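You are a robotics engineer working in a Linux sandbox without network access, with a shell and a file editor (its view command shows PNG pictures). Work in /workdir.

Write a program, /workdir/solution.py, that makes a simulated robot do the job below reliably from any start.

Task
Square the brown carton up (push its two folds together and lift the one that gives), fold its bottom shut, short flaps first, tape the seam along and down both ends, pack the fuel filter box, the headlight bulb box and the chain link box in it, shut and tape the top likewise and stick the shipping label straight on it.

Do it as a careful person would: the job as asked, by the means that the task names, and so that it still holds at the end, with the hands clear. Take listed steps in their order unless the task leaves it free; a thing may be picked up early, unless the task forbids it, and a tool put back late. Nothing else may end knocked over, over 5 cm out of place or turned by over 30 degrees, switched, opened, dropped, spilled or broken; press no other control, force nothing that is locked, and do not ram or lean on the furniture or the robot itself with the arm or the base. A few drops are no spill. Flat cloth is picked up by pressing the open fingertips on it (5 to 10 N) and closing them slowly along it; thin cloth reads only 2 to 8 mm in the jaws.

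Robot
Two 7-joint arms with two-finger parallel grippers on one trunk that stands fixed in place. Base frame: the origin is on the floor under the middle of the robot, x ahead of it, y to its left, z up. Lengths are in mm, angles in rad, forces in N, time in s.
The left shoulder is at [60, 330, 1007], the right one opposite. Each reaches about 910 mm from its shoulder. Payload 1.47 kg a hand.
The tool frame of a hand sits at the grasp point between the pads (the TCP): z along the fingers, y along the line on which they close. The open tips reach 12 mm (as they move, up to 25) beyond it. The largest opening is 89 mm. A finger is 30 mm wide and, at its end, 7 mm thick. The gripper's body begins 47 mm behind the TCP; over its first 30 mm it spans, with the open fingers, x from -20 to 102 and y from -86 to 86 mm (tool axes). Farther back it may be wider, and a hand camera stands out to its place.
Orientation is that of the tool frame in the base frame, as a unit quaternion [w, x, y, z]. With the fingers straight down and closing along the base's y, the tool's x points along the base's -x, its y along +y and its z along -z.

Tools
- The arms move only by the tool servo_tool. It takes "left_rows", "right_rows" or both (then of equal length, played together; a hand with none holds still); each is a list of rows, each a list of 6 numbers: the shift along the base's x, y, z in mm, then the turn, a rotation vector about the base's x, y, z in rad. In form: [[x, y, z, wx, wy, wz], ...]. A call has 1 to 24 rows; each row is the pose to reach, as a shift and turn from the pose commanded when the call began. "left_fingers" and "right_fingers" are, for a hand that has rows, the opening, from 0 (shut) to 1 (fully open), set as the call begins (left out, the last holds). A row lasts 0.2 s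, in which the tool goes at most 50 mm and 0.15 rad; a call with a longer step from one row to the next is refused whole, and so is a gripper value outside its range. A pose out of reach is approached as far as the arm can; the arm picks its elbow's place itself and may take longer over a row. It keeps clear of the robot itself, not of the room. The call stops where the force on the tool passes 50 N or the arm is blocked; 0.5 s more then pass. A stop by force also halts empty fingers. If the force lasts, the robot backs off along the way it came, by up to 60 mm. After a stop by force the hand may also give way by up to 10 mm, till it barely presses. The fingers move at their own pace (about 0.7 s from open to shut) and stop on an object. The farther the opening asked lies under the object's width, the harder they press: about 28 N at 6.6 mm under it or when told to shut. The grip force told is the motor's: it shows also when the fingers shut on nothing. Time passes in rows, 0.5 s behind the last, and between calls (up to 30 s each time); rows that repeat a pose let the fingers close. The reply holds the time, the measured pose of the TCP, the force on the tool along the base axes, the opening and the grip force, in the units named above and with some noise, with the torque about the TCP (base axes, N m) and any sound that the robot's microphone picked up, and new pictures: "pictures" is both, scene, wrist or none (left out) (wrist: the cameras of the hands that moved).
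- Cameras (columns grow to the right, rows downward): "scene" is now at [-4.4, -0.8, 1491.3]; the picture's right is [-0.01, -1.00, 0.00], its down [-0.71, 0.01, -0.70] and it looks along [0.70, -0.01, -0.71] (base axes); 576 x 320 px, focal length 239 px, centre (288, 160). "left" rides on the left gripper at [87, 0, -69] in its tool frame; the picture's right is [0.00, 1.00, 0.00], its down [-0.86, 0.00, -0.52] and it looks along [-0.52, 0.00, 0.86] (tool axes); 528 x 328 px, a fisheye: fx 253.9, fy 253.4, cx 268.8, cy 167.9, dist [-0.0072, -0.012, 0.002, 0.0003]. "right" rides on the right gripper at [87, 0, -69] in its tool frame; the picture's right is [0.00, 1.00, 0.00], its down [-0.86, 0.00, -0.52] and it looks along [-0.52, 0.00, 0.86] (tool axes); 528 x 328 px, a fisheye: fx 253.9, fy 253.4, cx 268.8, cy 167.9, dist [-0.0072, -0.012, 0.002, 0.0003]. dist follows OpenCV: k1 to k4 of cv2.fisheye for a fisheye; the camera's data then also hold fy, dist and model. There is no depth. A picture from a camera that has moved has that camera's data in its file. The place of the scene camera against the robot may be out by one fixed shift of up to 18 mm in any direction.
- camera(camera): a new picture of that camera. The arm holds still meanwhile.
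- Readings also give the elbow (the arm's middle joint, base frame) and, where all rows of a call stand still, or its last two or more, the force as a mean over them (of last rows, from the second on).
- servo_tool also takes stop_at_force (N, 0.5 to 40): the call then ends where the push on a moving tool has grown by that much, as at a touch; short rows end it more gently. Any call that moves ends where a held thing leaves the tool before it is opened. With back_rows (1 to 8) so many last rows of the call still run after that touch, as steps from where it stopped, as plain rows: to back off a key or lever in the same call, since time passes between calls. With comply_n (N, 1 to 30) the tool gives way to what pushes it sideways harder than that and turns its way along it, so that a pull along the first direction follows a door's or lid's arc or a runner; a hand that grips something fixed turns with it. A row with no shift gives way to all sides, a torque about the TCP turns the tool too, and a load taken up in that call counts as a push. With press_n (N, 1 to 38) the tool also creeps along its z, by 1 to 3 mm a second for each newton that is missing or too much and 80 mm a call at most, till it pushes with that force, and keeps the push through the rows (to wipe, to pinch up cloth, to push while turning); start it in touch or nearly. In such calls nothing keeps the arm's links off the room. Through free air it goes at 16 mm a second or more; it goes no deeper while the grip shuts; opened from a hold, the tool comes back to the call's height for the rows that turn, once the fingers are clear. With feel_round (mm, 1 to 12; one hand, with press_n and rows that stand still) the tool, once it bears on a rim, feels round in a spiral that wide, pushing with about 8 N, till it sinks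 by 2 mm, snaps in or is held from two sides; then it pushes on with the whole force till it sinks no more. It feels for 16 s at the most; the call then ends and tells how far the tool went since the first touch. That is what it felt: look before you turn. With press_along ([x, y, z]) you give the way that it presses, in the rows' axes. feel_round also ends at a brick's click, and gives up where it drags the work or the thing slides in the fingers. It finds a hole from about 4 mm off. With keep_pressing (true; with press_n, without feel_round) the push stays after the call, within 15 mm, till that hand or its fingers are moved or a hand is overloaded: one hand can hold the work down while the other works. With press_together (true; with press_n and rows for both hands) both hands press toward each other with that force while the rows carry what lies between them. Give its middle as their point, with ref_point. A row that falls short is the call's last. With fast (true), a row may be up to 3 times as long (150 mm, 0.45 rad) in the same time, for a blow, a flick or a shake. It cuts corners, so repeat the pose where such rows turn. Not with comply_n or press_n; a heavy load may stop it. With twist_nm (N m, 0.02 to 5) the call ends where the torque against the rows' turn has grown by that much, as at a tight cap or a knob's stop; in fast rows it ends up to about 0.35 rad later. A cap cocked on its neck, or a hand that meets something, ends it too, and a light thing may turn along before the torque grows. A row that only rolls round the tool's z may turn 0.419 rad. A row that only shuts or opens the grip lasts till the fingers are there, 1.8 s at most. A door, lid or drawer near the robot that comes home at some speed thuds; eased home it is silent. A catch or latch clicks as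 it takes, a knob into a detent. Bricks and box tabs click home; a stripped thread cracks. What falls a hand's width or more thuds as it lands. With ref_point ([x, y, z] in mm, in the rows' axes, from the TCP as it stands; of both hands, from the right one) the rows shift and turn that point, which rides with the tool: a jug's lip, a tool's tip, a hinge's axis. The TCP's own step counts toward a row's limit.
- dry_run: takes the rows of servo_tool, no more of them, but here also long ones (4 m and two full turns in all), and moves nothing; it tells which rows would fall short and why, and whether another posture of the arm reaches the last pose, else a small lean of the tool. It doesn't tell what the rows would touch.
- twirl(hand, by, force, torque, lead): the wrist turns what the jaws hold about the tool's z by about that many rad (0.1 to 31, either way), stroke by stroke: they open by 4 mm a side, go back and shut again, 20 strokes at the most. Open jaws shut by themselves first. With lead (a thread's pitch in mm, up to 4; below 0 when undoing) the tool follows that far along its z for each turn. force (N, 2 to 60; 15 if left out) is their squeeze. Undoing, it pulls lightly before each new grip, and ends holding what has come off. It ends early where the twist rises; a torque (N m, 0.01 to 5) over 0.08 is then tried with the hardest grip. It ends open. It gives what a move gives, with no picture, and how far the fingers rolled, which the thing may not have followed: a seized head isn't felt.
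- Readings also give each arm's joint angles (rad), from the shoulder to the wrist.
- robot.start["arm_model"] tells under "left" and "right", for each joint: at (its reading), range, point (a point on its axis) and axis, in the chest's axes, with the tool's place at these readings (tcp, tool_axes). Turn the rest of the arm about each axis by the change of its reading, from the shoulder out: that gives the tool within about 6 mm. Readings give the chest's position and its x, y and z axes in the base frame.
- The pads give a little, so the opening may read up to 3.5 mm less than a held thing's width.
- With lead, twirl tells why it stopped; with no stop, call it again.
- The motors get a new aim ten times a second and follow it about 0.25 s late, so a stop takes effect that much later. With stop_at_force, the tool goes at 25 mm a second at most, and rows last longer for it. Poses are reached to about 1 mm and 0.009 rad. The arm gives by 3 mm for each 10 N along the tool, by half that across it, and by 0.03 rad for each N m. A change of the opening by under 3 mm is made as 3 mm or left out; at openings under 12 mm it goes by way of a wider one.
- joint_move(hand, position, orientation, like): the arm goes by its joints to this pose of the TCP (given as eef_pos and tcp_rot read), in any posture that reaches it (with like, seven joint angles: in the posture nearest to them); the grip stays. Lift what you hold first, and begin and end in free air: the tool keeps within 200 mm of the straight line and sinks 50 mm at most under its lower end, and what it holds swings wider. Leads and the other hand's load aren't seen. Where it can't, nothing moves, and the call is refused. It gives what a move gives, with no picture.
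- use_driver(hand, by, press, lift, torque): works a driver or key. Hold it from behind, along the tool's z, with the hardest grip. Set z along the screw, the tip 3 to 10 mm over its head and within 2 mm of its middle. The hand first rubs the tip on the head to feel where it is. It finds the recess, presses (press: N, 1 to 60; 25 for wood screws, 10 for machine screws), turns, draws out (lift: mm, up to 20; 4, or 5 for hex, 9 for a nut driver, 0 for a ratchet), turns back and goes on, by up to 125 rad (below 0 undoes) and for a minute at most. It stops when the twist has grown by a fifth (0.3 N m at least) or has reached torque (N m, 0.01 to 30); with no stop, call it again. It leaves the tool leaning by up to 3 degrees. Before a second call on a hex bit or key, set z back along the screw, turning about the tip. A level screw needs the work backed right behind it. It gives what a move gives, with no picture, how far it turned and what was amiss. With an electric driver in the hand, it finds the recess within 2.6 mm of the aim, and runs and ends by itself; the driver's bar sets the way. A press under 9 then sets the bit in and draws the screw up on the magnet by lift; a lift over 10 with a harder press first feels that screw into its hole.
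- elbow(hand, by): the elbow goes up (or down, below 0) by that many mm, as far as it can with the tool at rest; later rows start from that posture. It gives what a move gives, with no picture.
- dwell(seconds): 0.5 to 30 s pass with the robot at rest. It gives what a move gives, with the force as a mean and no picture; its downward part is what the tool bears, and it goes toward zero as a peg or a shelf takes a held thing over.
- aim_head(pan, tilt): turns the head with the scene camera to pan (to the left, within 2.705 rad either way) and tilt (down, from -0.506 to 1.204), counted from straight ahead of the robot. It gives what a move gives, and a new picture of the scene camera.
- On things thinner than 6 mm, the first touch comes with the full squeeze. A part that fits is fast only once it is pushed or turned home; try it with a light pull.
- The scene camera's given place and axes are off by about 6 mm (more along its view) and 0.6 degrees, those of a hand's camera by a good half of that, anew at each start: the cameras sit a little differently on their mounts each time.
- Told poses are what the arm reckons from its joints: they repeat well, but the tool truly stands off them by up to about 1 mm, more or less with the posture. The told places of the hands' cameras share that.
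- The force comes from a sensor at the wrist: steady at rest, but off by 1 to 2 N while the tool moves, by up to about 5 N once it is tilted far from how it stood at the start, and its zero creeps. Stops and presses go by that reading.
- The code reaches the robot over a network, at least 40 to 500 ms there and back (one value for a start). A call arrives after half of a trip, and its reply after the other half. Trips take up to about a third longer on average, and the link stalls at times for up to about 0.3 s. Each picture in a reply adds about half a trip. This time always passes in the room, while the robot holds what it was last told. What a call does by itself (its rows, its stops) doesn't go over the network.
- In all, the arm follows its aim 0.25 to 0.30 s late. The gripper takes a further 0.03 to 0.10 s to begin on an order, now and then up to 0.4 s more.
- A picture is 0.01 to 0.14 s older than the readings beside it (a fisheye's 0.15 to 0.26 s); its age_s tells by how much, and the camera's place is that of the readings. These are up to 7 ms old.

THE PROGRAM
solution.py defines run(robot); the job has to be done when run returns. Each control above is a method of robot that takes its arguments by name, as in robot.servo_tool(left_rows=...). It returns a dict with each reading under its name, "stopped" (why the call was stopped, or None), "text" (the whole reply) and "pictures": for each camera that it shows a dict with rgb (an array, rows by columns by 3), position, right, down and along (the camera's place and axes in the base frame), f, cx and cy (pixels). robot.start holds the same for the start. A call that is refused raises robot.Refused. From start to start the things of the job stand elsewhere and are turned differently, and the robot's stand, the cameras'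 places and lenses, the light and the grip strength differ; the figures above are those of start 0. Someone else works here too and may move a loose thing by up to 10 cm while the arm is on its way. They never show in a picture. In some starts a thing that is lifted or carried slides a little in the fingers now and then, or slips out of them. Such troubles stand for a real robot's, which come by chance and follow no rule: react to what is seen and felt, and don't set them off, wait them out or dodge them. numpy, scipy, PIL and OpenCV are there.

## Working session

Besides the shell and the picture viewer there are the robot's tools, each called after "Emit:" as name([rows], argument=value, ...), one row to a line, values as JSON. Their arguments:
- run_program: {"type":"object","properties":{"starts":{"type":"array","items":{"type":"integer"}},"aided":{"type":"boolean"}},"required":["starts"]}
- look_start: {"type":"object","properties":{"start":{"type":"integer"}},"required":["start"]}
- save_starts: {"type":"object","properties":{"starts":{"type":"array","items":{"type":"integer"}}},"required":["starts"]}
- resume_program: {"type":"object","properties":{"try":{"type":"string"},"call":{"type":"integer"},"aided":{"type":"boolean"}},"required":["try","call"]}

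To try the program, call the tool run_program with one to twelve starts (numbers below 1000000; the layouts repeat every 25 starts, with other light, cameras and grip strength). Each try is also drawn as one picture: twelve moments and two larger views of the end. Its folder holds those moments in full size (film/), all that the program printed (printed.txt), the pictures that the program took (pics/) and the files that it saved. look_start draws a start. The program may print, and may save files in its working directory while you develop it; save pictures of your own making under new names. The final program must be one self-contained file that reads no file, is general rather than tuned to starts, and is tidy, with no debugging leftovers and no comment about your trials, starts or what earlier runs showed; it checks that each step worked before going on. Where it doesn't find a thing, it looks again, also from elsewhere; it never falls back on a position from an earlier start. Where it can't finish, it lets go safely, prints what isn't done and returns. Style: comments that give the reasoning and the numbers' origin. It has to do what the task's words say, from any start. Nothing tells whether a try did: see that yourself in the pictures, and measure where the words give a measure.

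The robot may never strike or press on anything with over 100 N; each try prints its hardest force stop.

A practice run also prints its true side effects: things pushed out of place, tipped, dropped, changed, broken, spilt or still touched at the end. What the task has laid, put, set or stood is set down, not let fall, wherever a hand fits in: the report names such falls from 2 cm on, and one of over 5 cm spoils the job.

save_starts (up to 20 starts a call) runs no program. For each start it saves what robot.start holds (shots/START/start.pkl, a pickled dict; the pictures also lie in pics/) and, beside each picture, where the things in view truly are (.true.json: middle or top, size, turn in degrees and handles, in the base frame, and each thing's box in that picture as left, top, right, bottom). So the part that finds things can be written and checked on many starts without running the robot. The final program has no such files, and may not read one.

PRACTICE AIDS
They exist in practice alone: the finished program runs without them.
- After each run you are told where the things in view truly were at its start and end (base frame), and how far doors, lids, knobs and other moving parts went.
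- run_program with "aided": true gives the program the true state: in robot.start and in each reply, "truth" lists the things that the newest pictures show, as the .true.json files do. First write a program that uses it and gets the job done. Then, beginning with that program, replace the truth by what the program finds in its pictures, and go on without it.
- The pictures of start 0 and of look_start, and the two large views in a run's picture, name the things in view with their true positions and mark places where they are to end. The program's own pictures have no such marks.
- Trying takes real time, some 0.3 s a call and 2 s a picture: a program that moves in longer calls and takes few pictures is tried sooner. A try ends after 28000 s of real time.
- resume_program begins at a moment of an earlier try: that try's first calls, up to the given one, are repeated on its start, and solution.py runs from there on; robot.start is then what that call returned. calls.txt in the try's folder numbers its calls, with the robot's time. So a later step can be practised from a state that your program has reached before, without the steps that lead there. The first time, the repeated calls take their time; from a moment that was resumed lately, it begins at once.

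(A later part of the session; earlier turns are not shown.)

```bash
cd /workdir && ls . prog src tools
```

```text
.:
pics
prog
runs
shots
solution.py
src
start0
tmp
tools

prog:
a_base.py
b_vision.py
c_arms.py

src:
base0.py
e1.py
e10.py
e11.py
e12.py
e13.py
e14.py
e15.py
e16.py
e17.py
e18.py
e19.py
e2.py
e20.py
e21.py
e22.py
e23.py
e3.py
e4.py
e5.py
e6.py
e7.py
e8.py
e9.py
vision.py

tools:
chroma.py
ikscan.py
last.sh
lay.py
mont.py
t1.py
t2.py
t3.py
vis.py
```

```bash
cd /workdir && cat prog/a_base.py
```

```text
"""Erects, tapes, packs and labels a shipping carton with two arms.

Lengths are in mm, forces in N, angles in degrees. A pose is (position, rotation matrix).
The carton's axes are x across the seam (away from the robot), y along the seam (to the left)
and z up, from the middle of its four walls.
"""
import itertools
import math
from collections import namedtuple

import cv2
import numpy as np
from numpy.linalg import norm
from scipy.spatial.transform import Rotation


class Setback(Exception):
    """A step did not come out as planned; it may be tried again after a new look."""


# ---------------------------------------------------------------- geometry

def V(*values):
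    return np.array(values, float)


X, Y, UP = np.eye(3)


def sind(angle):
    return math.sin(math.radians(angle))


def cosd(angle):
    return math.cos(math.radians(angle))


def wrap(angle, period=360):
    return (angle + period / 2) % period - period / 2


def unit(v):
    return v / norm(v)


def heading(v):
    return math.degrees(math.atan2(v[1], v[0]))


def Ry(angle):
    c, s = cosd(angle), sind(angle)
    return V([c, 0, s], [0, 1, 0], [-s, 0, c])


def Rz(angle):
    c, s = cosd(angle), sind(angle)
    return V([c, -s, 0], [s, c, 0], [0, 0, 1])


def turn_between(Ra, Rb):
    return Rotation.from_matrix(Rb @ Ra.T).as_rotvec()


def blend(a, b, t):
    return a[0] + (b[0] - a[0]) * t, Rotation.from_rotvec(turn_between(a[1], b[1]) * t).as_matrix() @ a[1]


def ori(azimuth, tilt=0, roll=0):
    """Fingers down, then swung by tilt toward the azimuth. With no roll the camera is on that side."""
    return Rz(azimuth) @ Ry(-tilt) @ np.diag([1., -1., -1.]) @ Rz(roll)


def put(point, R, offset):
    """The pose that brings a point of the tool (offset, in tool axes) to a point of the room."""
    return point - R @ V(*offset), R


def moved(pose, shift):
    return pose[0] + shift, pose[1]


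class Place(namedtuple('Place', 'p yaw')):
    """Where a thing stands: a point on the table and a turn about the vertical."""

    def at(self, x=0, y=0, z=0):
        return self.p + Rz(self.yaw) @ V(x, y, z)

    def shifted(self, x=0, y=0):
        return Place(self.at(x, y), self.yaw)


# ---------------------------------------------------------------- the robot and the things

LEFT, RIGHT = HANDS = 'left', 'right'
SIDE = {LEFT: 1, RIGHT: -1}
SHOULDER = {LEFT: V(60, 330, 1007), RIGHT: V(60, -330, 1007)}
OPEN = 89
TIP = 24.6                      # the shut fingertips, beyond the TCP
WRIST, WRIST_OFFSET = 247, 76   # the sixth joint lies this far behind and beside the TCP (arm model)
CAMERA = V(87, 0, -69)
CAMERA_AXES = {'right': Y, 'down': V(-0.856, 0, -0.517), 'along': V(-0.517, 0, 0.856)}

TABLE = 800
BOARD = 3.5
HALF_L, HALF_W = 105, 75        # the carton's inside; its creases lie on the inner faces
SHORT_HINGE, LONG_HINGE = 44, 48
FLAP = 76
LID = LONG_HINGE + BOARD        # from the middle to a shut end
RIM = LONG_HINGE + FLAP         # from the middle to an open end
FOLD = HALF_L + HALF_W          # from the middle of the flat carton to either fold
LYING = HALF_W + BOARD          # height of the middle when the carton lies on a long wall
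LABEL_HEIGHT = 75               # on its stand

Box = namedtuple('Box', 'colour length width height')
BOXES = {'fuel filter box': Box('yellow', 100, 50, 45),
         'headlight bulb box': Box('blue', 85, 45, 40),
         'chain link box': Box('green', 65, 40, 28)}


def tip_reach(gap):
    """The fingers swing on links, so their tips stand out less as they open."""
    return float(np.interp(gap, [0, 30, 45, 60, 75, 89], [TIP, 25.3, 24, 21.5, 17.7, 12.5]))


def wrist_place(hand, pose):
    """Where the sixth joint comes to lie: off the tool's axis, toward the shoulder."""
    z = pose[1][:, 2]
    back = pose[0] - WRIST * z
    out = back - SHOULDER[hand]
    return back - WRIST_OFFSET * unit(out - z * (out @ z))


def in_reach(hand, pose):
    """Upper arm and forearm make 649 mm; 625 leaves the elbow a little bent."""
    return norm(wrist_place(hand, pose) - SHOULDER[hand]) < 625


def hand_points(pose, gap):
    """Points on the outside of a gripper: fingers, links, body, camera and plug housing."""
    tip, g = tip_reach(gap), gap / 2
    profile = [(g, tip), (g + 7, tip), (g + 8, tip - 30), (g + 16, tip - 45), (g + 34, tip - 58), (g + 41, tip - 66)]
    points = [(x, y, z) for x in (-15, 0, 15) for y, z in profile]
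    points += [(x, y, z) for y in (0, 45) for x, z in ((-20, -47), (20, -47), (-38, -80), (38, -80))]
    points += [(102, 20, -58), (72, 20, -75), (-62, 25, -105), (-62, 25, -145)]
    points = V(*points)
    return np.vstack([points, points * [1, -1, 1]]) @ pose[1].T + pose[0]


# An upright block on the table, with its outline rounded off by a radius.
Block = namedtuple('Block', 'place half_x half_y height radius', defaults=[0])


def blocks_of(name, place):
    if name in BOXES:
        box = BOXES[name]
        return [Block(place, box.length / 2, box.width / 2, box.height)]
    if name == 'label':         # with the column and the foot of its stand
        return [Block(place.shifted(5), 63, 39, LABEL_HEIGHT + 2), Block(place.shifted(18), 55, 55, 15)]
    return [Block(place.shifted(10), 70, 12, 42), Block(place.shifted(130, 28), 0, 0, 58, 56),  # handle, roll
            Block(place.shifted(215, -15), 20, 15, 58, 15)]                                     # and nose of the gun


def clearance(points, blocks):
    """The least distance from the points to the blocks; 0 if one is inside."""
    least = 999
    for block in blocks:
        local = (points - block.place.p) @ Rz(block.place.yaw)
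        aside = norm(np.maximum(abs(local[:, :2]) - (block.half_x, block.half_y), 0), axis=1) - block.radius
        least = min(least, np.hypot(np.maximum(aside, 0), np.maximum(local[:, 2] - block.height, 0)).min())
    return least


def footprint(place, half_x, half_y):
    """Points over a rectangle on the table, so close that the smallest box can't stand between them."""
    xs, ys = (np.linspace(-h, h, int(h / 13) + 2) for h in (half_x, half_y))
    return (xs[:, None, None] * X + ys[None, :, None] * Y).reshape(-1, 3) @ Rz(place.yaw).T + place.p
```

```bash
cd /workdir && cat prog/b_vision.py
```

```text
# ---------------------------------------------------------------- seeing

def project(pic, points):
    """Pixel places of points of the room in a fisheye picture."""
    d = np.float32(points - pic['position'])
    x, y, z = (d @ np.float32(pic[axis]) for axis in ('right', 'down', 'along'))
    r = np.hypot(x, y) + 1e-6
    t = np.arctan2(r, z)
    s = t * np.polyval(np.float32([*pic['dist'][::-1], 1]), t * t) / r
    return np.float32(np.stack([pic['cx'] - .5 + pic['f'] * s * x, pic['cy'] - .5 + pic['fy'] * s * y], -1))


def overhead(pic, centre, yaw, half, px):
    """The picture laid on the level plane through centre, px mm to a pixel, with its first axis along yaw.

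    Its channels are log green and the logs of red and of blue over green, which shade does not change.
    """
    if 'tones' not in pic:
        r, g, b = np.log(np.float32(pic['rgb']) + 12).transpose(2, 0, 1)   # 12 quiets the grain in the dark
        pic['tones'] = np.dstack([g, r - g, b - g])
    xs, ys = (np.arange(-round(h / px), round(h / px) + 1) * px for h in half)
    points = centre + xs[:, None, None] * Rz(yaw)[:, 0] + ys[None, :, None] * Rz(yaw)[:, 1]
    return cv2.remap(pic['tones'], project(pic, points), None, cv2.INTER_LINEAR, borderMode=cv2.BORDER_REPLICATE), points


def ramp(value, none, full):
    return np.clip((value - none) / (full - none), 0, 1)


# How much a pixel looks like each stuff. Typical (red, blue) tones: wood (.30, -.52), card (.31, -.42),
# yellow (.25, -.80), blue (-.16, .15), green (-.16, -.35), red (.75, -.17), white (.06, -.10).
COLOURS = {
    'yellow': lambda g, r, b: ramp(b, -.60, -.70) * ramp(r, .40, .33) * ramp(r, 0, .1) * ramp(g, 3.8, 4.1),
    'blue': lambda g, r, b: ramp(b - r, .12, .22) * ramp(b, -.05, .03) * ramp(g, 3.6, 3.9),
    'green': lambda g, r, b: ramp(r, 0, -.08) * ramp(b, -.12, -.22) * ramp(g, 3.6, 3.9),
    'red': lambda g, r, b: ramp(r + b, .15, .28) * ramp(r, .35, .45),
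    'white': lambda g, r, b: ramp(g, 4.95, 5.15) * ramp(b - r, -.35, -.25),
    'card': lambda g, r, b: ramp(abs(b + .42), .12, .06) * ramp(abs(r - .31), .14, .08) * ramp(g, 3.9, 4.2),
    'wood': lambda g, r, b: ramp(abs(b + .5), .2, .15) * ramp(abs(r - .31), .16, .12) * ramp(g, 4.3, 4.5),
}

# A model is a list of marks: level lines or patches, given in the thing's axes at a height z over the table,
# where a picture should show an 'edge', a dark 'line' or one of the colours.
Mark = namedtuple('Mark', 'kind z x0 x1 y0 y1 weight', defaults=[1])


def outline(kind, z, x0, x1, y0, y1):
    return [Mark(kind, z, x, x, y0, y1) for x in (x0, x1)] + [Mark(kind, z, x0, x1, y, y) for y in (y0, y1)]


def panel(colour, z, x0, x1, y0, y1):
    return outline('edge', z, x0, x1, y0, y1) + [Mark(colour, z, x0, x1, y0, y1, 2)]


def box_model(box, floor=0):
    return panel(box.colour, floor + box.height, -box.length / 2, box.length / 2, -box.width / 2, box.width / 2)


def label_model(height):
    return panel('white', height, -57, 57, -38, 38)


def rim_model(middle):
    """The cut edges of four upright flaps, for a carton whose middle is so high."""
    w, l = HALF_W + BOARD / 2, HALF_L + BOARD / 2
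    return [mark for s in (-1, 1) for mark in (
        Mark('line', middle + RIM - 1, s * w, s * w, -100, 100),
        Mark('line', middle + SHORT_HINGE + FLAP - 1, -70, 70, s * l, s * l))]


def lid_model(middle, left_end=HALF_L):
    """Two shut long flaps and their seam, as far to the left as they can be seen."""
    z, w = middle + LID, HALF_W + 1
    return [Mark('edge', z, -w, -w, -100, left_end), Mark('edge', z, w, w, -100, left_end),
            Mark('edge', z - 5, -70, 70, -HALF_L - 2, -HALF_L - 2), Mark('line', z, 0, 0, -100, left_end),
            Mark('card', z, -70, 70, -100, left_end)]


# The two slots between the flaps lie 30 mm left of the middle when the bottom flaps face the robot.
FLAT_MODEL = [mark for s in (-1, 1) for mark in (
    Mark('edge', 11, s * 123, s * 123, -177, 27), Mark('edge', 11, s * 119.5, s * 119.5, 33, 177, .7),
    Mark('edge', 11, -118, 118, s * 176 - 1, s * 176 - 1), Mark('line', 11, s * 84 - 34, s * 84 + 34, 30, 30, 1.5))
] + [Mark('card', 11, -115, 115, -170, 170, 2)]

# The gun lies on its side: the red handle along x, and the red hub of the roll, 38 mm in radius.
GUN_MODEL = [Mark('red', 40, -58, 66, -9, 9, 2), Mark('red', 55, 104, 156, 2, 54, 2),
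             Mark('edge', 40, -58, -58, -8, 8, .5)] + [mark for s in (-1, 1) for mark in (
                 Mark('edge', 40, -55, 66, s * 11, s * 11), Mark('edge', 55, 130 + s * 38, 130 + s * 38, 21, 33, .5),
                 Mark('edge', 55, 124, 136, 27 + s * 38, 27 + s * 38, .5))]

# For each thing: its model, and the least score that counts as seen (about 80 % of a clear view's).
MODELS = {'flat carton': (FLAT_MODEL, .55), 'tape gun': (GUN_MODEL, .72), 'label': (label_model(LABEL_HEIGHT), .7),
          **{name: (box_model(box), .64) for name, box in BOXES.items()}}


def response(image, kind, axis, px):
    """From 0 to 1, how well each pixel shows a colour, or an edge or dark line met along the axis."""
    if kind in COLOURS:
        return COLOURS[kind](*image.transpose(2, 0, 1))
    size = [round(3 / px) | 1] * 2
    size[axis] = round(14 / px) | 1             # smoothing along a line takes out grain and print
    smooth = cv2.blur(image if kind == 'edge' else image[..., 0], tuple(size))
    step = max(1, round((2 if kind == 'edge' else 5) / px))
    before, after = np.roll(smooth, step, axis), np.roll(smooth, -step, axis)
    if kind == 'edge':
        contrast = np.sqrt((after - before) ** 2 @ np.float32([1, 4, 4]))
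    else:
        contrast = np.maximum(np.minimum(before, after) - smooth, 0)
    return contrast / (contrast + .12)          # saturates, so that one strong edge can't outvote the rest


def sweep(pic, model, centre, reach, yaws, px):
    """The best (score, place) of a model on a grid within reach of centre."""
    half = [max(abs(v) for mark in model for v in mark[i:i + 2]) + reach + 8 + 3 * px for i in (2, 4)]
    n, total = round(reach / px), sum(mark.weight for mark in model)
    best = -1, None
    for yaw in yaws:
        planes, sums, score = {}, {}, 0
        for kind, z, x0, x1, y0, y1, weight in model:
            if z not in planes:
                planes[z] = overhead(pic, centre + z * UP, yaw, half, px)[0]
            axis = int(x0 != x1)
            if (kind, z, axis) not in sums:
                sums[kind, z, axis] = cv2.integral(response(planes[z], kind, axis, px))
            ci, cj = (size // 2 - n for size in planes[z].shape[:2])
            i0, i1 = ci + round(x0 / px), ci + round(x1 / px) + 1
            j0, j1 = cj + round(y0 / px), cj + round(y1 / px) + 1
            a, b, c, d = (sums[kind, z, axis][i:i + 2 * n + 1, j:j + 2 * n + 1] for i in (i0, i1) for j in (j0, j1))
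            score = score + (a - b - c + d) * (weight / total / (i1 - i0) / (j1 - j0))
        i, j = np.unravel_index(np.argmax(score), score.shape)
        if score[i, j] > best[0]:
            best = score[i, j], Place(centre, yaw).shifted((i - n) * px, (j - n) * px)
    return best


def match(pic, model, guess, reach, spread):
    """The best (score, place) within reach (mm) and spread (degrees) of a guess, from coarse to fine."""
    size = max(abs(v) for mark in model for v in mark[2:6])
    for px in (3, 1.5, .75) if size > 80 else (2, 1, .5):
        step = math.degrees(px / size) * (2 if px >= 2 else 1)      # moves the model's rim by a pixel or two
        count = math.ceil(spread / step)
        score, guess = sweep(pic, model, guess.p, reach, guess.yaw + step * np.arange(-count, count + 1), px)
        reach, spread = 2 * px, step
    return score, Place(guess.p, wrap(guess.yaw))


def spot(pic, name, near, reach):
    """The place of a thing within reach of a point, however it is turned, or None."""
    model, least = MODELS[name]
    symmetric = name not in ('flat carton', 'tape gun')
    if symmetric:       # one patch of a colour of its own: begin where that colour is densest
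        patch = model[-1]
        image, points = overhead(pic, near + patch.z * UP, 0, (reach, reach), 3)
        density = cv2.GaussianBlur(response(image, patch.kind, 0, 3), (0, 0), patch.y1 / 3)
        near, reach = points.reshape(-1, 3)[np.argmax(density)] - patch.z * UP, 36
    score, place = match(pic, model, Place(near, 0), reach, 90 if symmetric else 180)
    return place if score > least else None


def mount_error(pics):
    """How far a hand camera sits off its told place (tool axes), from where it sees the open fingertips."""
    camera = dict(pics[0], position=CAMERA, **CAMERA_AXES)
    # The dark fingers stay put while the table passes behind them, so each pixel's brightest value outlines them.
    image = np.float32(np.minimum(np.max([pic['rgb'][..., 0] for pic in pics], 0), 150))
    corner = np.zeros((41, 81), np.float32)     # dark within the outer side and the tip; 4 pixels to a mm
    corner[15:20, :38], corner[21:26, :38] = -1 / 190, 1 / 190
    corner[:18, 35:40] -= 1 / 90
    corner[:18, 41:46] += 1 / 90
    ys, zs = np.arange(35, 70, .25), np.arange(-12, 32, .25)
    A, b = np.zeros((3, 3)), np.zeros(3)
    for side in (-1, 1):
        points = 15 * X + side * ys[:, None, None] * Y + zs[None, :, None] * UP
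        fit = cv2.matchTemplate(cv2.remap(image, project(camera, points), None, cv2.INTER_LINEAR), corner, cv2.TM_CCORR)
        i, j = np.unravel_index(np.argmax(fit), fit.shape)
        ray = unit(points[i + 20, j + 40] - CAMERA)
        across = np.eye(3) - np.outer(ray, ray)
        A += across
        b += across @ (V(15, side * (OPEN / 2 + 7), 11) - CAMERA)
    error = np.linalg.solve(A, b)
    return error if norm(error) < 15 else np.zeros(3)      # more than that is no mount error but a bad fit


def held_centre(pic, colour):
    """The pixel in the middle of the largest patch of a colour: of the held thing, which is nearest."""
    r, g, b = np.log(np.float32(cv2.blur(pic['rgb'], (3, 3))) + 12).transpose(2, 0, 1)
    mask = cv2.morphologyEx(np.uint8(COLOURS[colour](g, r - g, b - g) > .5), cv2.MORPH_CLOSE, np.ones((9, 9)))
    count, _, stats, centres = cv2.connectedComponentsWithStats(mask)
    return centres[1 + np.argmax(stats[1:, cv2.CC_STAT_AREA])] if count > 1 else V(-999, -999)
```

```bash
cd /workdir && cat prog/c_arms.py
```

```text
# ---------------------------------------------------------------- moving

def view_pose(hand, target, distance):
    """A pose whose camera has the target in the part of the picture that the fingers leave free."""
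    out = target - SHOULDER[hand]
    aim = V(-sind(19), 0, cosd(19))     # 12 degrees above the picture's middle
    for tilt in range(19, 60, 5):       # straight down where the arm reaches, else aslant
        R = ori(heading(out) if hand == LEFT else 0, tilt)
        pose = target - R @ (aim * distance + CAMERA), R
        if in_reach(hand, pose):
            break
    return pose


# Out of each other's way, and higher than the standing carton.
REST = {LEFT: (V(450, 260, 1130), ori(-30, 25)), RIGHT: (V(450, -560, 1130), ori(20, 25))}


class Arms:
    """The robot's controls, in absolute poses."""

    def __init__(self, robot):
        self.robot = robot
        self.readings = dict(robot.start)
        self.aim = {hand: self.pose(hand) for hand in HANDS}        # the commanded poses
        self.holding = {hand: False for hand in HANDS}
        self.mount = {hand: np.zeros(3) for hand in HANDS}

    def call(self, control, **arguments):
        reply = getattr(self.robot, control)(**arguments)
        self.readings.update(reply)
        return reply

    def pose(self, hand):
        w, x, y, z = self.readings[hand + '_tcp_rot']
        return V(*self.readings[hand + '_eef_pos']), Rotation.from_quat([x, y, z, w]).as_matrix()

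    def force(self, hand):
        return V(*self.readings[hand + '_force'])

    def gap(self, hand):
        return self.readings[hand + '_finger_gap']

    def wait(self, seconds=.5):
        self.call('dwell', seconds=seconds)

    def unwind(self, hand, pose):
        """Goes by the joints to a pose with the elbow up and the wrist in the middle of its range."""
        x, y, z, w = Rotation.from_matrix(pose[1]).as_quat().tolist()
        swing = -SIDE[hand] * math.radians(heading(pose[0] - SHOULDER[hand]))
        self.call('joint_move', hand=hand, position=pose[0].tolist(), orientation=[w, x, y, z],
                  like=[swing, -.2, 0, 1.7, 0, 1.3, 0])
        self.wait()
        self.aim[hand] = self.pose(hand)

    def path(self, ways, gaps=None, step=45, turn=.14, touch=None):
        """Takes the hands together through {hand: [poses]}, by step mm and turn rad a row at most.

        With touch (N) it ends at a contact, and tells whether there was one.
        """
        rows, last = [], {hand: self.aim[hand] for hand in ways}
        for poses in zip(*ways.values()):
            goal = dict(zip(ways, poses))
            count = math.ceil(max(max(norm(goal[h][0] - last[h][0]) / step,
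                                      norm(turn_between(last[h][1], goal[h][1])) / turn, 1) for h in ways))
            rows += [{h: blend(last[h], goal[h], (i + 1) / count) for h in ways} for i in range(count)]
            last = goal
        for first in range(0, len(rows), 24):
            batch = rows[first:first + 24]
            arguments = {'stop_at_force': touch} if touch else {}
            for hand in ways:
                p, R = self.aim[hand]
                arguments[hand + '_rows'] = [np.r_[row[hand][0] - p, turn_between(R, row[hand][1])].tolist() for row in batch]
                if gaps and hand in gaps and not first:
                    arguments[hand + '_fingers'] = gaps[hand] / OPEN
            stopped = self.call('servo_tool', **arguments)['stopped']
            if not stopped:
                self.aim.update(batch[-1])
                continue
            self.aim.update({hand: self.pose(hand) for hand in ways})
            if 'left the tool' in stopped and not any(self.holding[hand] for hand in ways):
                # Only card that lay between open fingers has come away: go on from the nearest row.
                done = np.argmin([sum(norm(row[h][0] - self.aim[h][0]) for h in ways) for row in batch])
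                return self.path({h: [row[h] for row in rows[first + done:]] for h in ways}, None, step, turn, touch)
            if touch and 'as was asked' in stopped:
                return True
            raise Setback(stopped)
        return False

    def move(self, hand, *poses, gap=None, **pace):
        return self.path({hand: poses}, None if gap is None else {hand: gap}, **pace)

    def shift(self, hand, by, **pace):
        return self.move(hand, moved(self.aim[hand], by), **pace)

    def grip(self, hand, gap):
        self.move(hand, self.aim[hand], gap=gap)

    def travel(self, goals, over, gaps=None, **pace):
        """Takes the hands to {hand: pose}: up to the height over, across, and down."""
        ways = {}
        for hand, goal in goals.items():
            start, end = (moved(pose, max(over - pose[0][2], 0) * UP) for pose in (self.aim[hand], goal))
            # Half way as seen from the resting hand, so that the wrist never takes the way past its limit.
            rest = REST[hand][1]
            half = Rotation.from_rotvec((turn_between(rest, start[1]) + turn_between(rest, end[1])) / 2)
            ways[hand] = [start, ((start[0] + end[0]) / 2, half.as_matrix() @ rest), end, goal]
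        self.path(ways, gaps, **pace)

    def rest(self, *hands):
        away = {hand: REST[hand] for hand in hands if norm(self.aim[hand][0] - REST[hand][0]) > 5}
        if away:
            self.travel(away, REST[LEFT][0][2])

    def bear(self, hand, pose, newtons):
        """From free air, presses down where the pose just touches; tells how far below it the hand came.

        The arm gives about 0.7 mm for each newton.
        """
        free = self.force(hand)[2]
        self.move(hand, moved(pose, -.6 * newtons * UP), step=8)
        for _ in range(3):
            missing = newtons - (self.force(hand)[2] - free)
            if abs(missing) < 2:
                break
            self.shift(hand, -np.clip(.6 * missing, -5, 4) * UP)
        return pose[0][2] - self.pose(hand)[0][2]

    def picture(self, hand):
        self.wait()     # the arm is still settling after a move, and a picture is up to 0.26 s old
        pic = self.call('camera', camera=hand)['pictures'][hand]
        return dict(pic, position=V(*pic['position']) + self.pose(hand)[1] @ self.mount[hand])

    def look(self, hand, target, distance, over):
        self.travel({hand: view_pose(hand, target, distance)}, over, {hand: OPEN})
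        return self.picture(hand)
```

```bash
cd /workdir && cat src/base0.py | sed -n 1,400p
```

```text
import math, pickle
import numpy as np
import cv2
from scipy.spatial.transform import Rotation as Rot

def q2R(q): return Rot.from_quat([q[1], q[2], q[3], q[0]]).as_matrix()
def R2q(R):
    x, y, z, w = Rot.from_matrix(R).as_quat(); return [float(w), float(x), float(y), float(z)]
def rv(v): return Rot.from_rotvec(np.asarray(v, float)).as_matrix()
def logR(R): return Rot.from_matrix(R).as_rotvec()
def Rx(d): return rv([math.radians(d), 0, 0])
def Ry(d): return rv([0, math.radians(d), 0])
def Rz(d): return rv([0, 0, math.radians(d)])
def unit(v):
    v = np.asarray(v, float); return v / np.linalg.norm(v)
def V(*a): return np.array(a, float)
def sind(d): return math.sin(math.radians(d))
def cosd(d): return math.cos(math.radians(d))
norm = np.linalg.norm
DOWN = np.diag([-1., 1., -1.])
D0 = np.diag([1., -1., -1.])
def ori(az, tilt=0, roll=0): return Rz(az) @ Ry(-tilt) @ D0 @ Rz(roll)
L, R_ = 'left', 'right'
np.set_printoptions(precision=1, suppress=True, linewidth=200)

class Kin:
    def __init__(s, m, chest):
        s.at = np.array(m['at']); s.rng = np.array(m['range']); s.pt = np.array(m['point']) + chest
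        s.ax = np.array([unit(a) for a in m['axis']]); s.tcp = np.array(m['tcp']) + chest
        s.R0 = Rot.from_matrix(np.array(m['tool_axes']).T).as_matrix()
        s.K = [np.cross(np.eye(3), a) for a in s.ax]
    def fk(s, q):
        R = np.eye(3); t = np.zeros(3); P = []; A = []
        for i in range(7):
            P.append(R @ s.pt[i] + t); A.append(R @ s.ax[i])
            d = q[i] - s.at[i]; K = s.K[i]
            Ri = np.eye(3) + math.sin(d) * K + (1 - math.cos(d)) * K @ K
            t = t + R @ (s.pt[i] - Ri @ s.pt[i]); R = R @ Ri
        return R @ s.tcp + t, R @ s.R0, np.array(P), np.array(A)
    def ik(s, p, R, q, pull=0.1, n=60):
        q = np.array(q, float)
        for it in range(n):
            p1, R1, P, A = s.fk(q)
            e = np.r_[(p - p1) / 300, logR(R @ R1.T)]
            J = np.vstack([np.cross(A, p1 - P).T / 300, A.T])
            Ji = J.T @ np.linalg.inv(J @ J.T + 1e-3 * np.eye(6))
            g = np.zeros(7); g[2] = -q[2]
            g += 8 * (np.maximum(s.rng[:, 0] + .4 - q, 0) - np.maximum(q - s.rng[:, 1] + .4, 0))
            dq = Ji @ e + (pull if it < n - 8 else 0) * (np.eye(7) - Ji @ J) @ g
            q = np.clip(q + dq * min(1, 0.4 / (abs(dq).max() + 1e-9)), s.rng[:, 0], s.rng[:, 1])
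        p1, R1, P, A = s.fk(q)
        return q, norm(p - p1) + 300 * norm(logR(R @ R1.T))
    def posture(s, p, R):
        best = None
        az = math.atan2(p[1] - s.pt[0][1], p[0] - s.pt[0][0]) * s.ax[0][2]
        for j7 in (0, 2, -2):
            for j6 in (1.2, -0.3):
                q, e = s.ik(p, R, [az, 0, 0, 1.5, 0, j6, j7], pull=0.3)
                c = e + abs(q[2]) + abs(q[4]) + 0.3 * abs(q[6])
                if best is None or c < best[0]: best = (c, q, e)
        return best[1], best[2]

def interp(a, b, t):
    return a[0] + (b[0] - a[0]) * t, rv(logR(b[1] @ a[1].T) * t) @ a[1]

class Bot:
    def __init__(s, robot):
        s.r = robot; s.last = robot.start; s.cmd = {}; s.n = 0
        for h in (L, R_): s.sync(h)
        m = robot.start.get('arm_model') or ARM
        s.kin = {h: Kin(m[h], V(0, 0, 1007)) for h in (L, R_)}
        s.logf = open('log.txt', 'w')
    def log(s, *a): print(*a, file=s.logf, flush=True)
    def pose(s, h): return np.array(s.last[h + '_eef_pos'], float), q2R(s.last[h + '_tcp_rot'])
    def sync(s, h): s.cmd[h] = s.pose(h)
    def force(s, h): return np.array(s.last[h + '_force'], float)
    def torque(s, h): return np.array(s.last[h + '_ft_torque'], float)
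    def gap(s, h): return s.last[h + '_finger_gap']
    def q(s, h): return np.array(s.last[h + '_joint angles'])
    def upd(s, rep):
        d = dict(s.last); d.update(rep); s.last = d; s.n += 1; return rep
    def jmove(s, h, p, R, like=None):
        if like is None:
            like, e = s.kin[h].posture(np.array(p), R)
            if e > 3: s.log('ik err', h, e)
        rep = s.upd(s.r.joint_move(hand=h, position=[float(x) for x in p], orientation=R2q(R), like=[float(x) for x in like]))
        s.sync(h)
        if rep['stopped']: s.log('JSTOP', rep['stopped'])
    def path(s, way, fingers=None, step=45, turn=0.14, **kw):
        """way: {hand: [(p,R),...]} equal lengths"""
        dense = {h: [] for h in way}; cur = {h: s.cmd[h] for h in way}
        for k in range(len(next(iter(way.values())))):
            nxt = {h: (cur[h][0] if way[h][k][0] is None else np.array(way[h][k][0], float), cur[h][1] if way[h][k][1] is None else way[h][k][1]) for h in way}
            n = max(max(1, math.ceil(norm(nxt[h][0] - cur[h][0]) / step), math.ceil(norm(logR(nxt[h][1] @ cur[h][1].T)) / turn)) for h in way)
            for h in way: dense[h] += [interp(cur[h], nxt[h], (i + 1) / n) for i in range(n)]
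            cur = nxt
        n = len(next(iter(dense.values())))
        for i in range(0, n, 24):
            args = dict(kw)
            for h in way:
                pc, Rc = s.cmd[h]
                args[h + '_rows'] = [[*map(float, a - pc), *map(float, logR(b @ Rc.T))] for a, b in dense[h][i:i + 24]]
                if fingers and h in fingers and i == 0: args[h + '_fingers'] = float(np.clip(fingers[h] / 89, 0, 1))
            rep = s.upd(s.r.servo_tool(**args))
            for h in way: s.cmd[h] = dense[h][min(n, i + 24) - 1]
            if rep['stopped']:
                s.log(s.n, 'STOP', rep['stopped'][11:90]) if 'as was asked' not in rep['stopped'] else None
                for h in way: s.sync(h)
                return rep
        for h in way:
            e = norm(s.pose(h)[0] - s.cmd[h][0])
            if 'press_n' in kw or 'comply_n' in kw: s.sync(h)
            elif e > 6 + norm(s.force(h)): s.log(s.n, h, 'short by %.0f' % e, s.q(h))
        return rep
    def move(s, h, p=None, R=None, gap=None, **kw):
        return s.path({h: [(p, R)]}, None if gap is None else {h: gap}, **kw)
    def shift(s, h, d, **kw): return s.move(h, s.cmd[h][0] + np.array(d, float), **kw)
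    def grip(s, h, gap): return s.move(h, gap=gap)
    def snap(s, cam, name):
        rep = s.upd(s.r.camera(camera=cam)); pic = rep['pictures'][cam]
        pickle.dump((pic, rep.get('truth'), {k: v for k, v in s.last.items() if k not in ('pictures', 'truth')}), open(name + '.pkl', 'wb'))
        return pic
    def T(s): return {t['name'].replace('brown carton ', ''): t for t in s.last.get('truth', [])}
    def st(s, tag=''):
        T = s.T(); o = ' '.join('%s=%.1f' % (''.join(w[0] for w in n.split()), t['now']) for n, t in sorted(T.items()) if abs(t.get('now', 0)) > 1)
        c = T.get('brown carton')
        s.log(s.n, tag, 'L', s.pose(L)[0], s.force(L), 'R', s.pose(R_)[0], s.force(R_), o, (c['centre'], c['yaw'], c['tilt']) if c else '')
CAM_P = V(87, 0, -69); CAM_A = unit([-0.517, 0, 0.856])
def cam_pose(R, target, dist):
    return np.asarray(target, float) - R @ CAM_A * dist - R @ CAM_P
def at(p, R, off): return np.asarray(p, float) - R @ np.array(off, float), R
ARM = {'left': {'at': [0.75643, -0.25552, -0.29182, 1.98165, -0.07557, 1.40237, -2.65465], 'range': [[-3.05433, 3.05433], [-2.02458, 2.05949], [-3.05433, 3.05433], [-0.05236, 3.15905], [-3.05433, 3.05433], [-1.65806, 3.10669], [-3.05433, 3.05433]], 'point': [[60.0, 330.0, 0.0], [60.0, 330.0, 0.0], [6.1, 380.8, 283.5], [51.9, 358.4, 296.2], [364.6, 199.8, 316.1], [364.6, 199.8, 316.1], [432.1, 164.3, 219.4]], 'axis': [[0.0, 0.0, -1.0], [0.6863, 0.7273, 0.0], [0.1838, -0.1734, -0.9675], [0.4549, 0.8876, -0.0727], [-0.8723, 0.4605, 0.1645], [0.4671, 0.8842, 0.0018], [-0.0037, -0.0001, 1.0]], 'slides': [False, False, False, False, False, False, False], 'tcp': [432.7, 164.3, 69.6], 'tool_axes': [[-1.0, -0.0008, -0.0037], [-0.0008, 1.0, 0.0001], [0.0037, 0.0001, -1.0]]}, 'right': {'at': [0.98088, -0.36408, -0.31172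, 1.91515, -0.10978, 1.57464, -2.45568], 'range': [[-3.05433, 3.05433], [-2.02458, 2.05949], [-3.05433, 3.05433], [-0.05236, 3.15905], [-3.05433, 3.05433], [-1.65806, 3.10669], [-3.05433, 3.05433]], 'point': [[60.0, -330.0, 0.0], [60.0, -330.0, 0.0], [1.9, -416.7, 273.8], [41.3, -386.9, 291.6], [311.0, -176.1, 369.9], [311.0, -176.1, 369.9], [369.7, -127.9, 272.9]], 'axis': [[0.0, 0.0, 1.0], [-0.831, 0.5563, 0.0], [-0.1981, -0.296, 0.9344], [-0.6316, 0.7676, 0.1092], [0.7725, 0.6351, 0.0037], [-0.6351, 0.7725, -0.0004], [0.0002, -0.0004, -1.0]], 'slides': [False, False, False, False, False, False, False], 'tcp': [369.8, -127.9, 123.1], 'tool_axes': [[-1.0, -0.0022, -0.0001], [-0.0022, 1.0, -0.0004], [0.0002, -0.0004, -1.0]]}}
UP = V(0, 0, 1)
ROLLER = V(202.5, 26.5, 1)
def gun_pose(p, t, alpha):
    x = -(cosd(alpha) * t + sind(alpha) * UP); z = np.cross(t, UP)
    return at(p, np.column_stack([x, np.cross(z, x), z]), ROLLER)
def frame(z, x):
    z = unit(z); x = unit(np.array(x, float) - z * (z @ np.array(x, float))); return np.column_stack([x, np.cross(z, x), z])
def clamp_pose(c, az, h, lean, half):
    sgn = 1 if h == L else -1
    M = Rz(az) @ Ry(lean)
    R = M @ frame([0, -sgn, -1], [1, 0, 0])
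    return at(c + M @ V(0, sgn * half, 0), R, [0, 7 * sgn, 24.6])
def cart(b):
    T = b.T(); return {''.join(w[0] for w in n.split()): (t['centre'], t['now']) for n, t in T.items() if 'wall' in n}
def flap_pose(hinge, inw, phi, tilt, r1, w=15, flat=False, dig=0, xdir=None):
    """closed finger rolling on the outside of a flap"""
    d = cosd(phi) * UP + sind(phi) * inw; n = sind(phi) * UP - cosd(phi) * inw
    z = sind(tilt) * inw - cosd(tilt) * UP; lead = cosd(tilt) * inw + sind(tilt) * UP
    R = frame(z, lead if xdir is None else xdir)
    if phi < 90 - tilt: tip = hinge + r1 * d - w * lead
    else: tip = hinge + (r1 - 2 * w) * d + w * lead
    return at(tip + n * (1.8 - dig), R, [0, 0, 24.6])
def long_pose(c, az, h, phi, r=62, tilt=45, along=30):
    """closed fingers, coming along the seam; lowest tip corner rides on the long flap. left: near flap."""
    sg = 1 if h == L else -1
    M = Rz(az); inw = M @ V(sg, 0, 0)
    hinge = c + 48 * UP - 76.9 * inw + M @ V(0, sg * along, 0)
    d = cosd(phi) * UP + sind(phi) * inw; n = sind(phi) * UP - cosd(phi) * inw
    R = ori(az - 90 * sg, tilt)
    side = np.sign(R[:, 1] @ inw)
    if phi <= 90: return at(hinge + r * d + 1.8 * n, R, [-15, 7 * side, 24.6])
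    return at(hinge + (r - 14) * d + 1.8 * n, R, [-15, -7 * side, 24.6])
def gun_pose(p, t, alpha, tau=45, ug=35):
    u = -(cosd(alpha) * t + sind(alpha) * UP); w = -np.cross(t, UP); G = np.column_stack([u, np.cross(w, u), w])
    return np.asarray(p, float) - G @ V(237 - ug, -33, -3.5), G @ ori(0, tau)
def up(pr, z): return (pr[0] + z * UP, pr[1])
```

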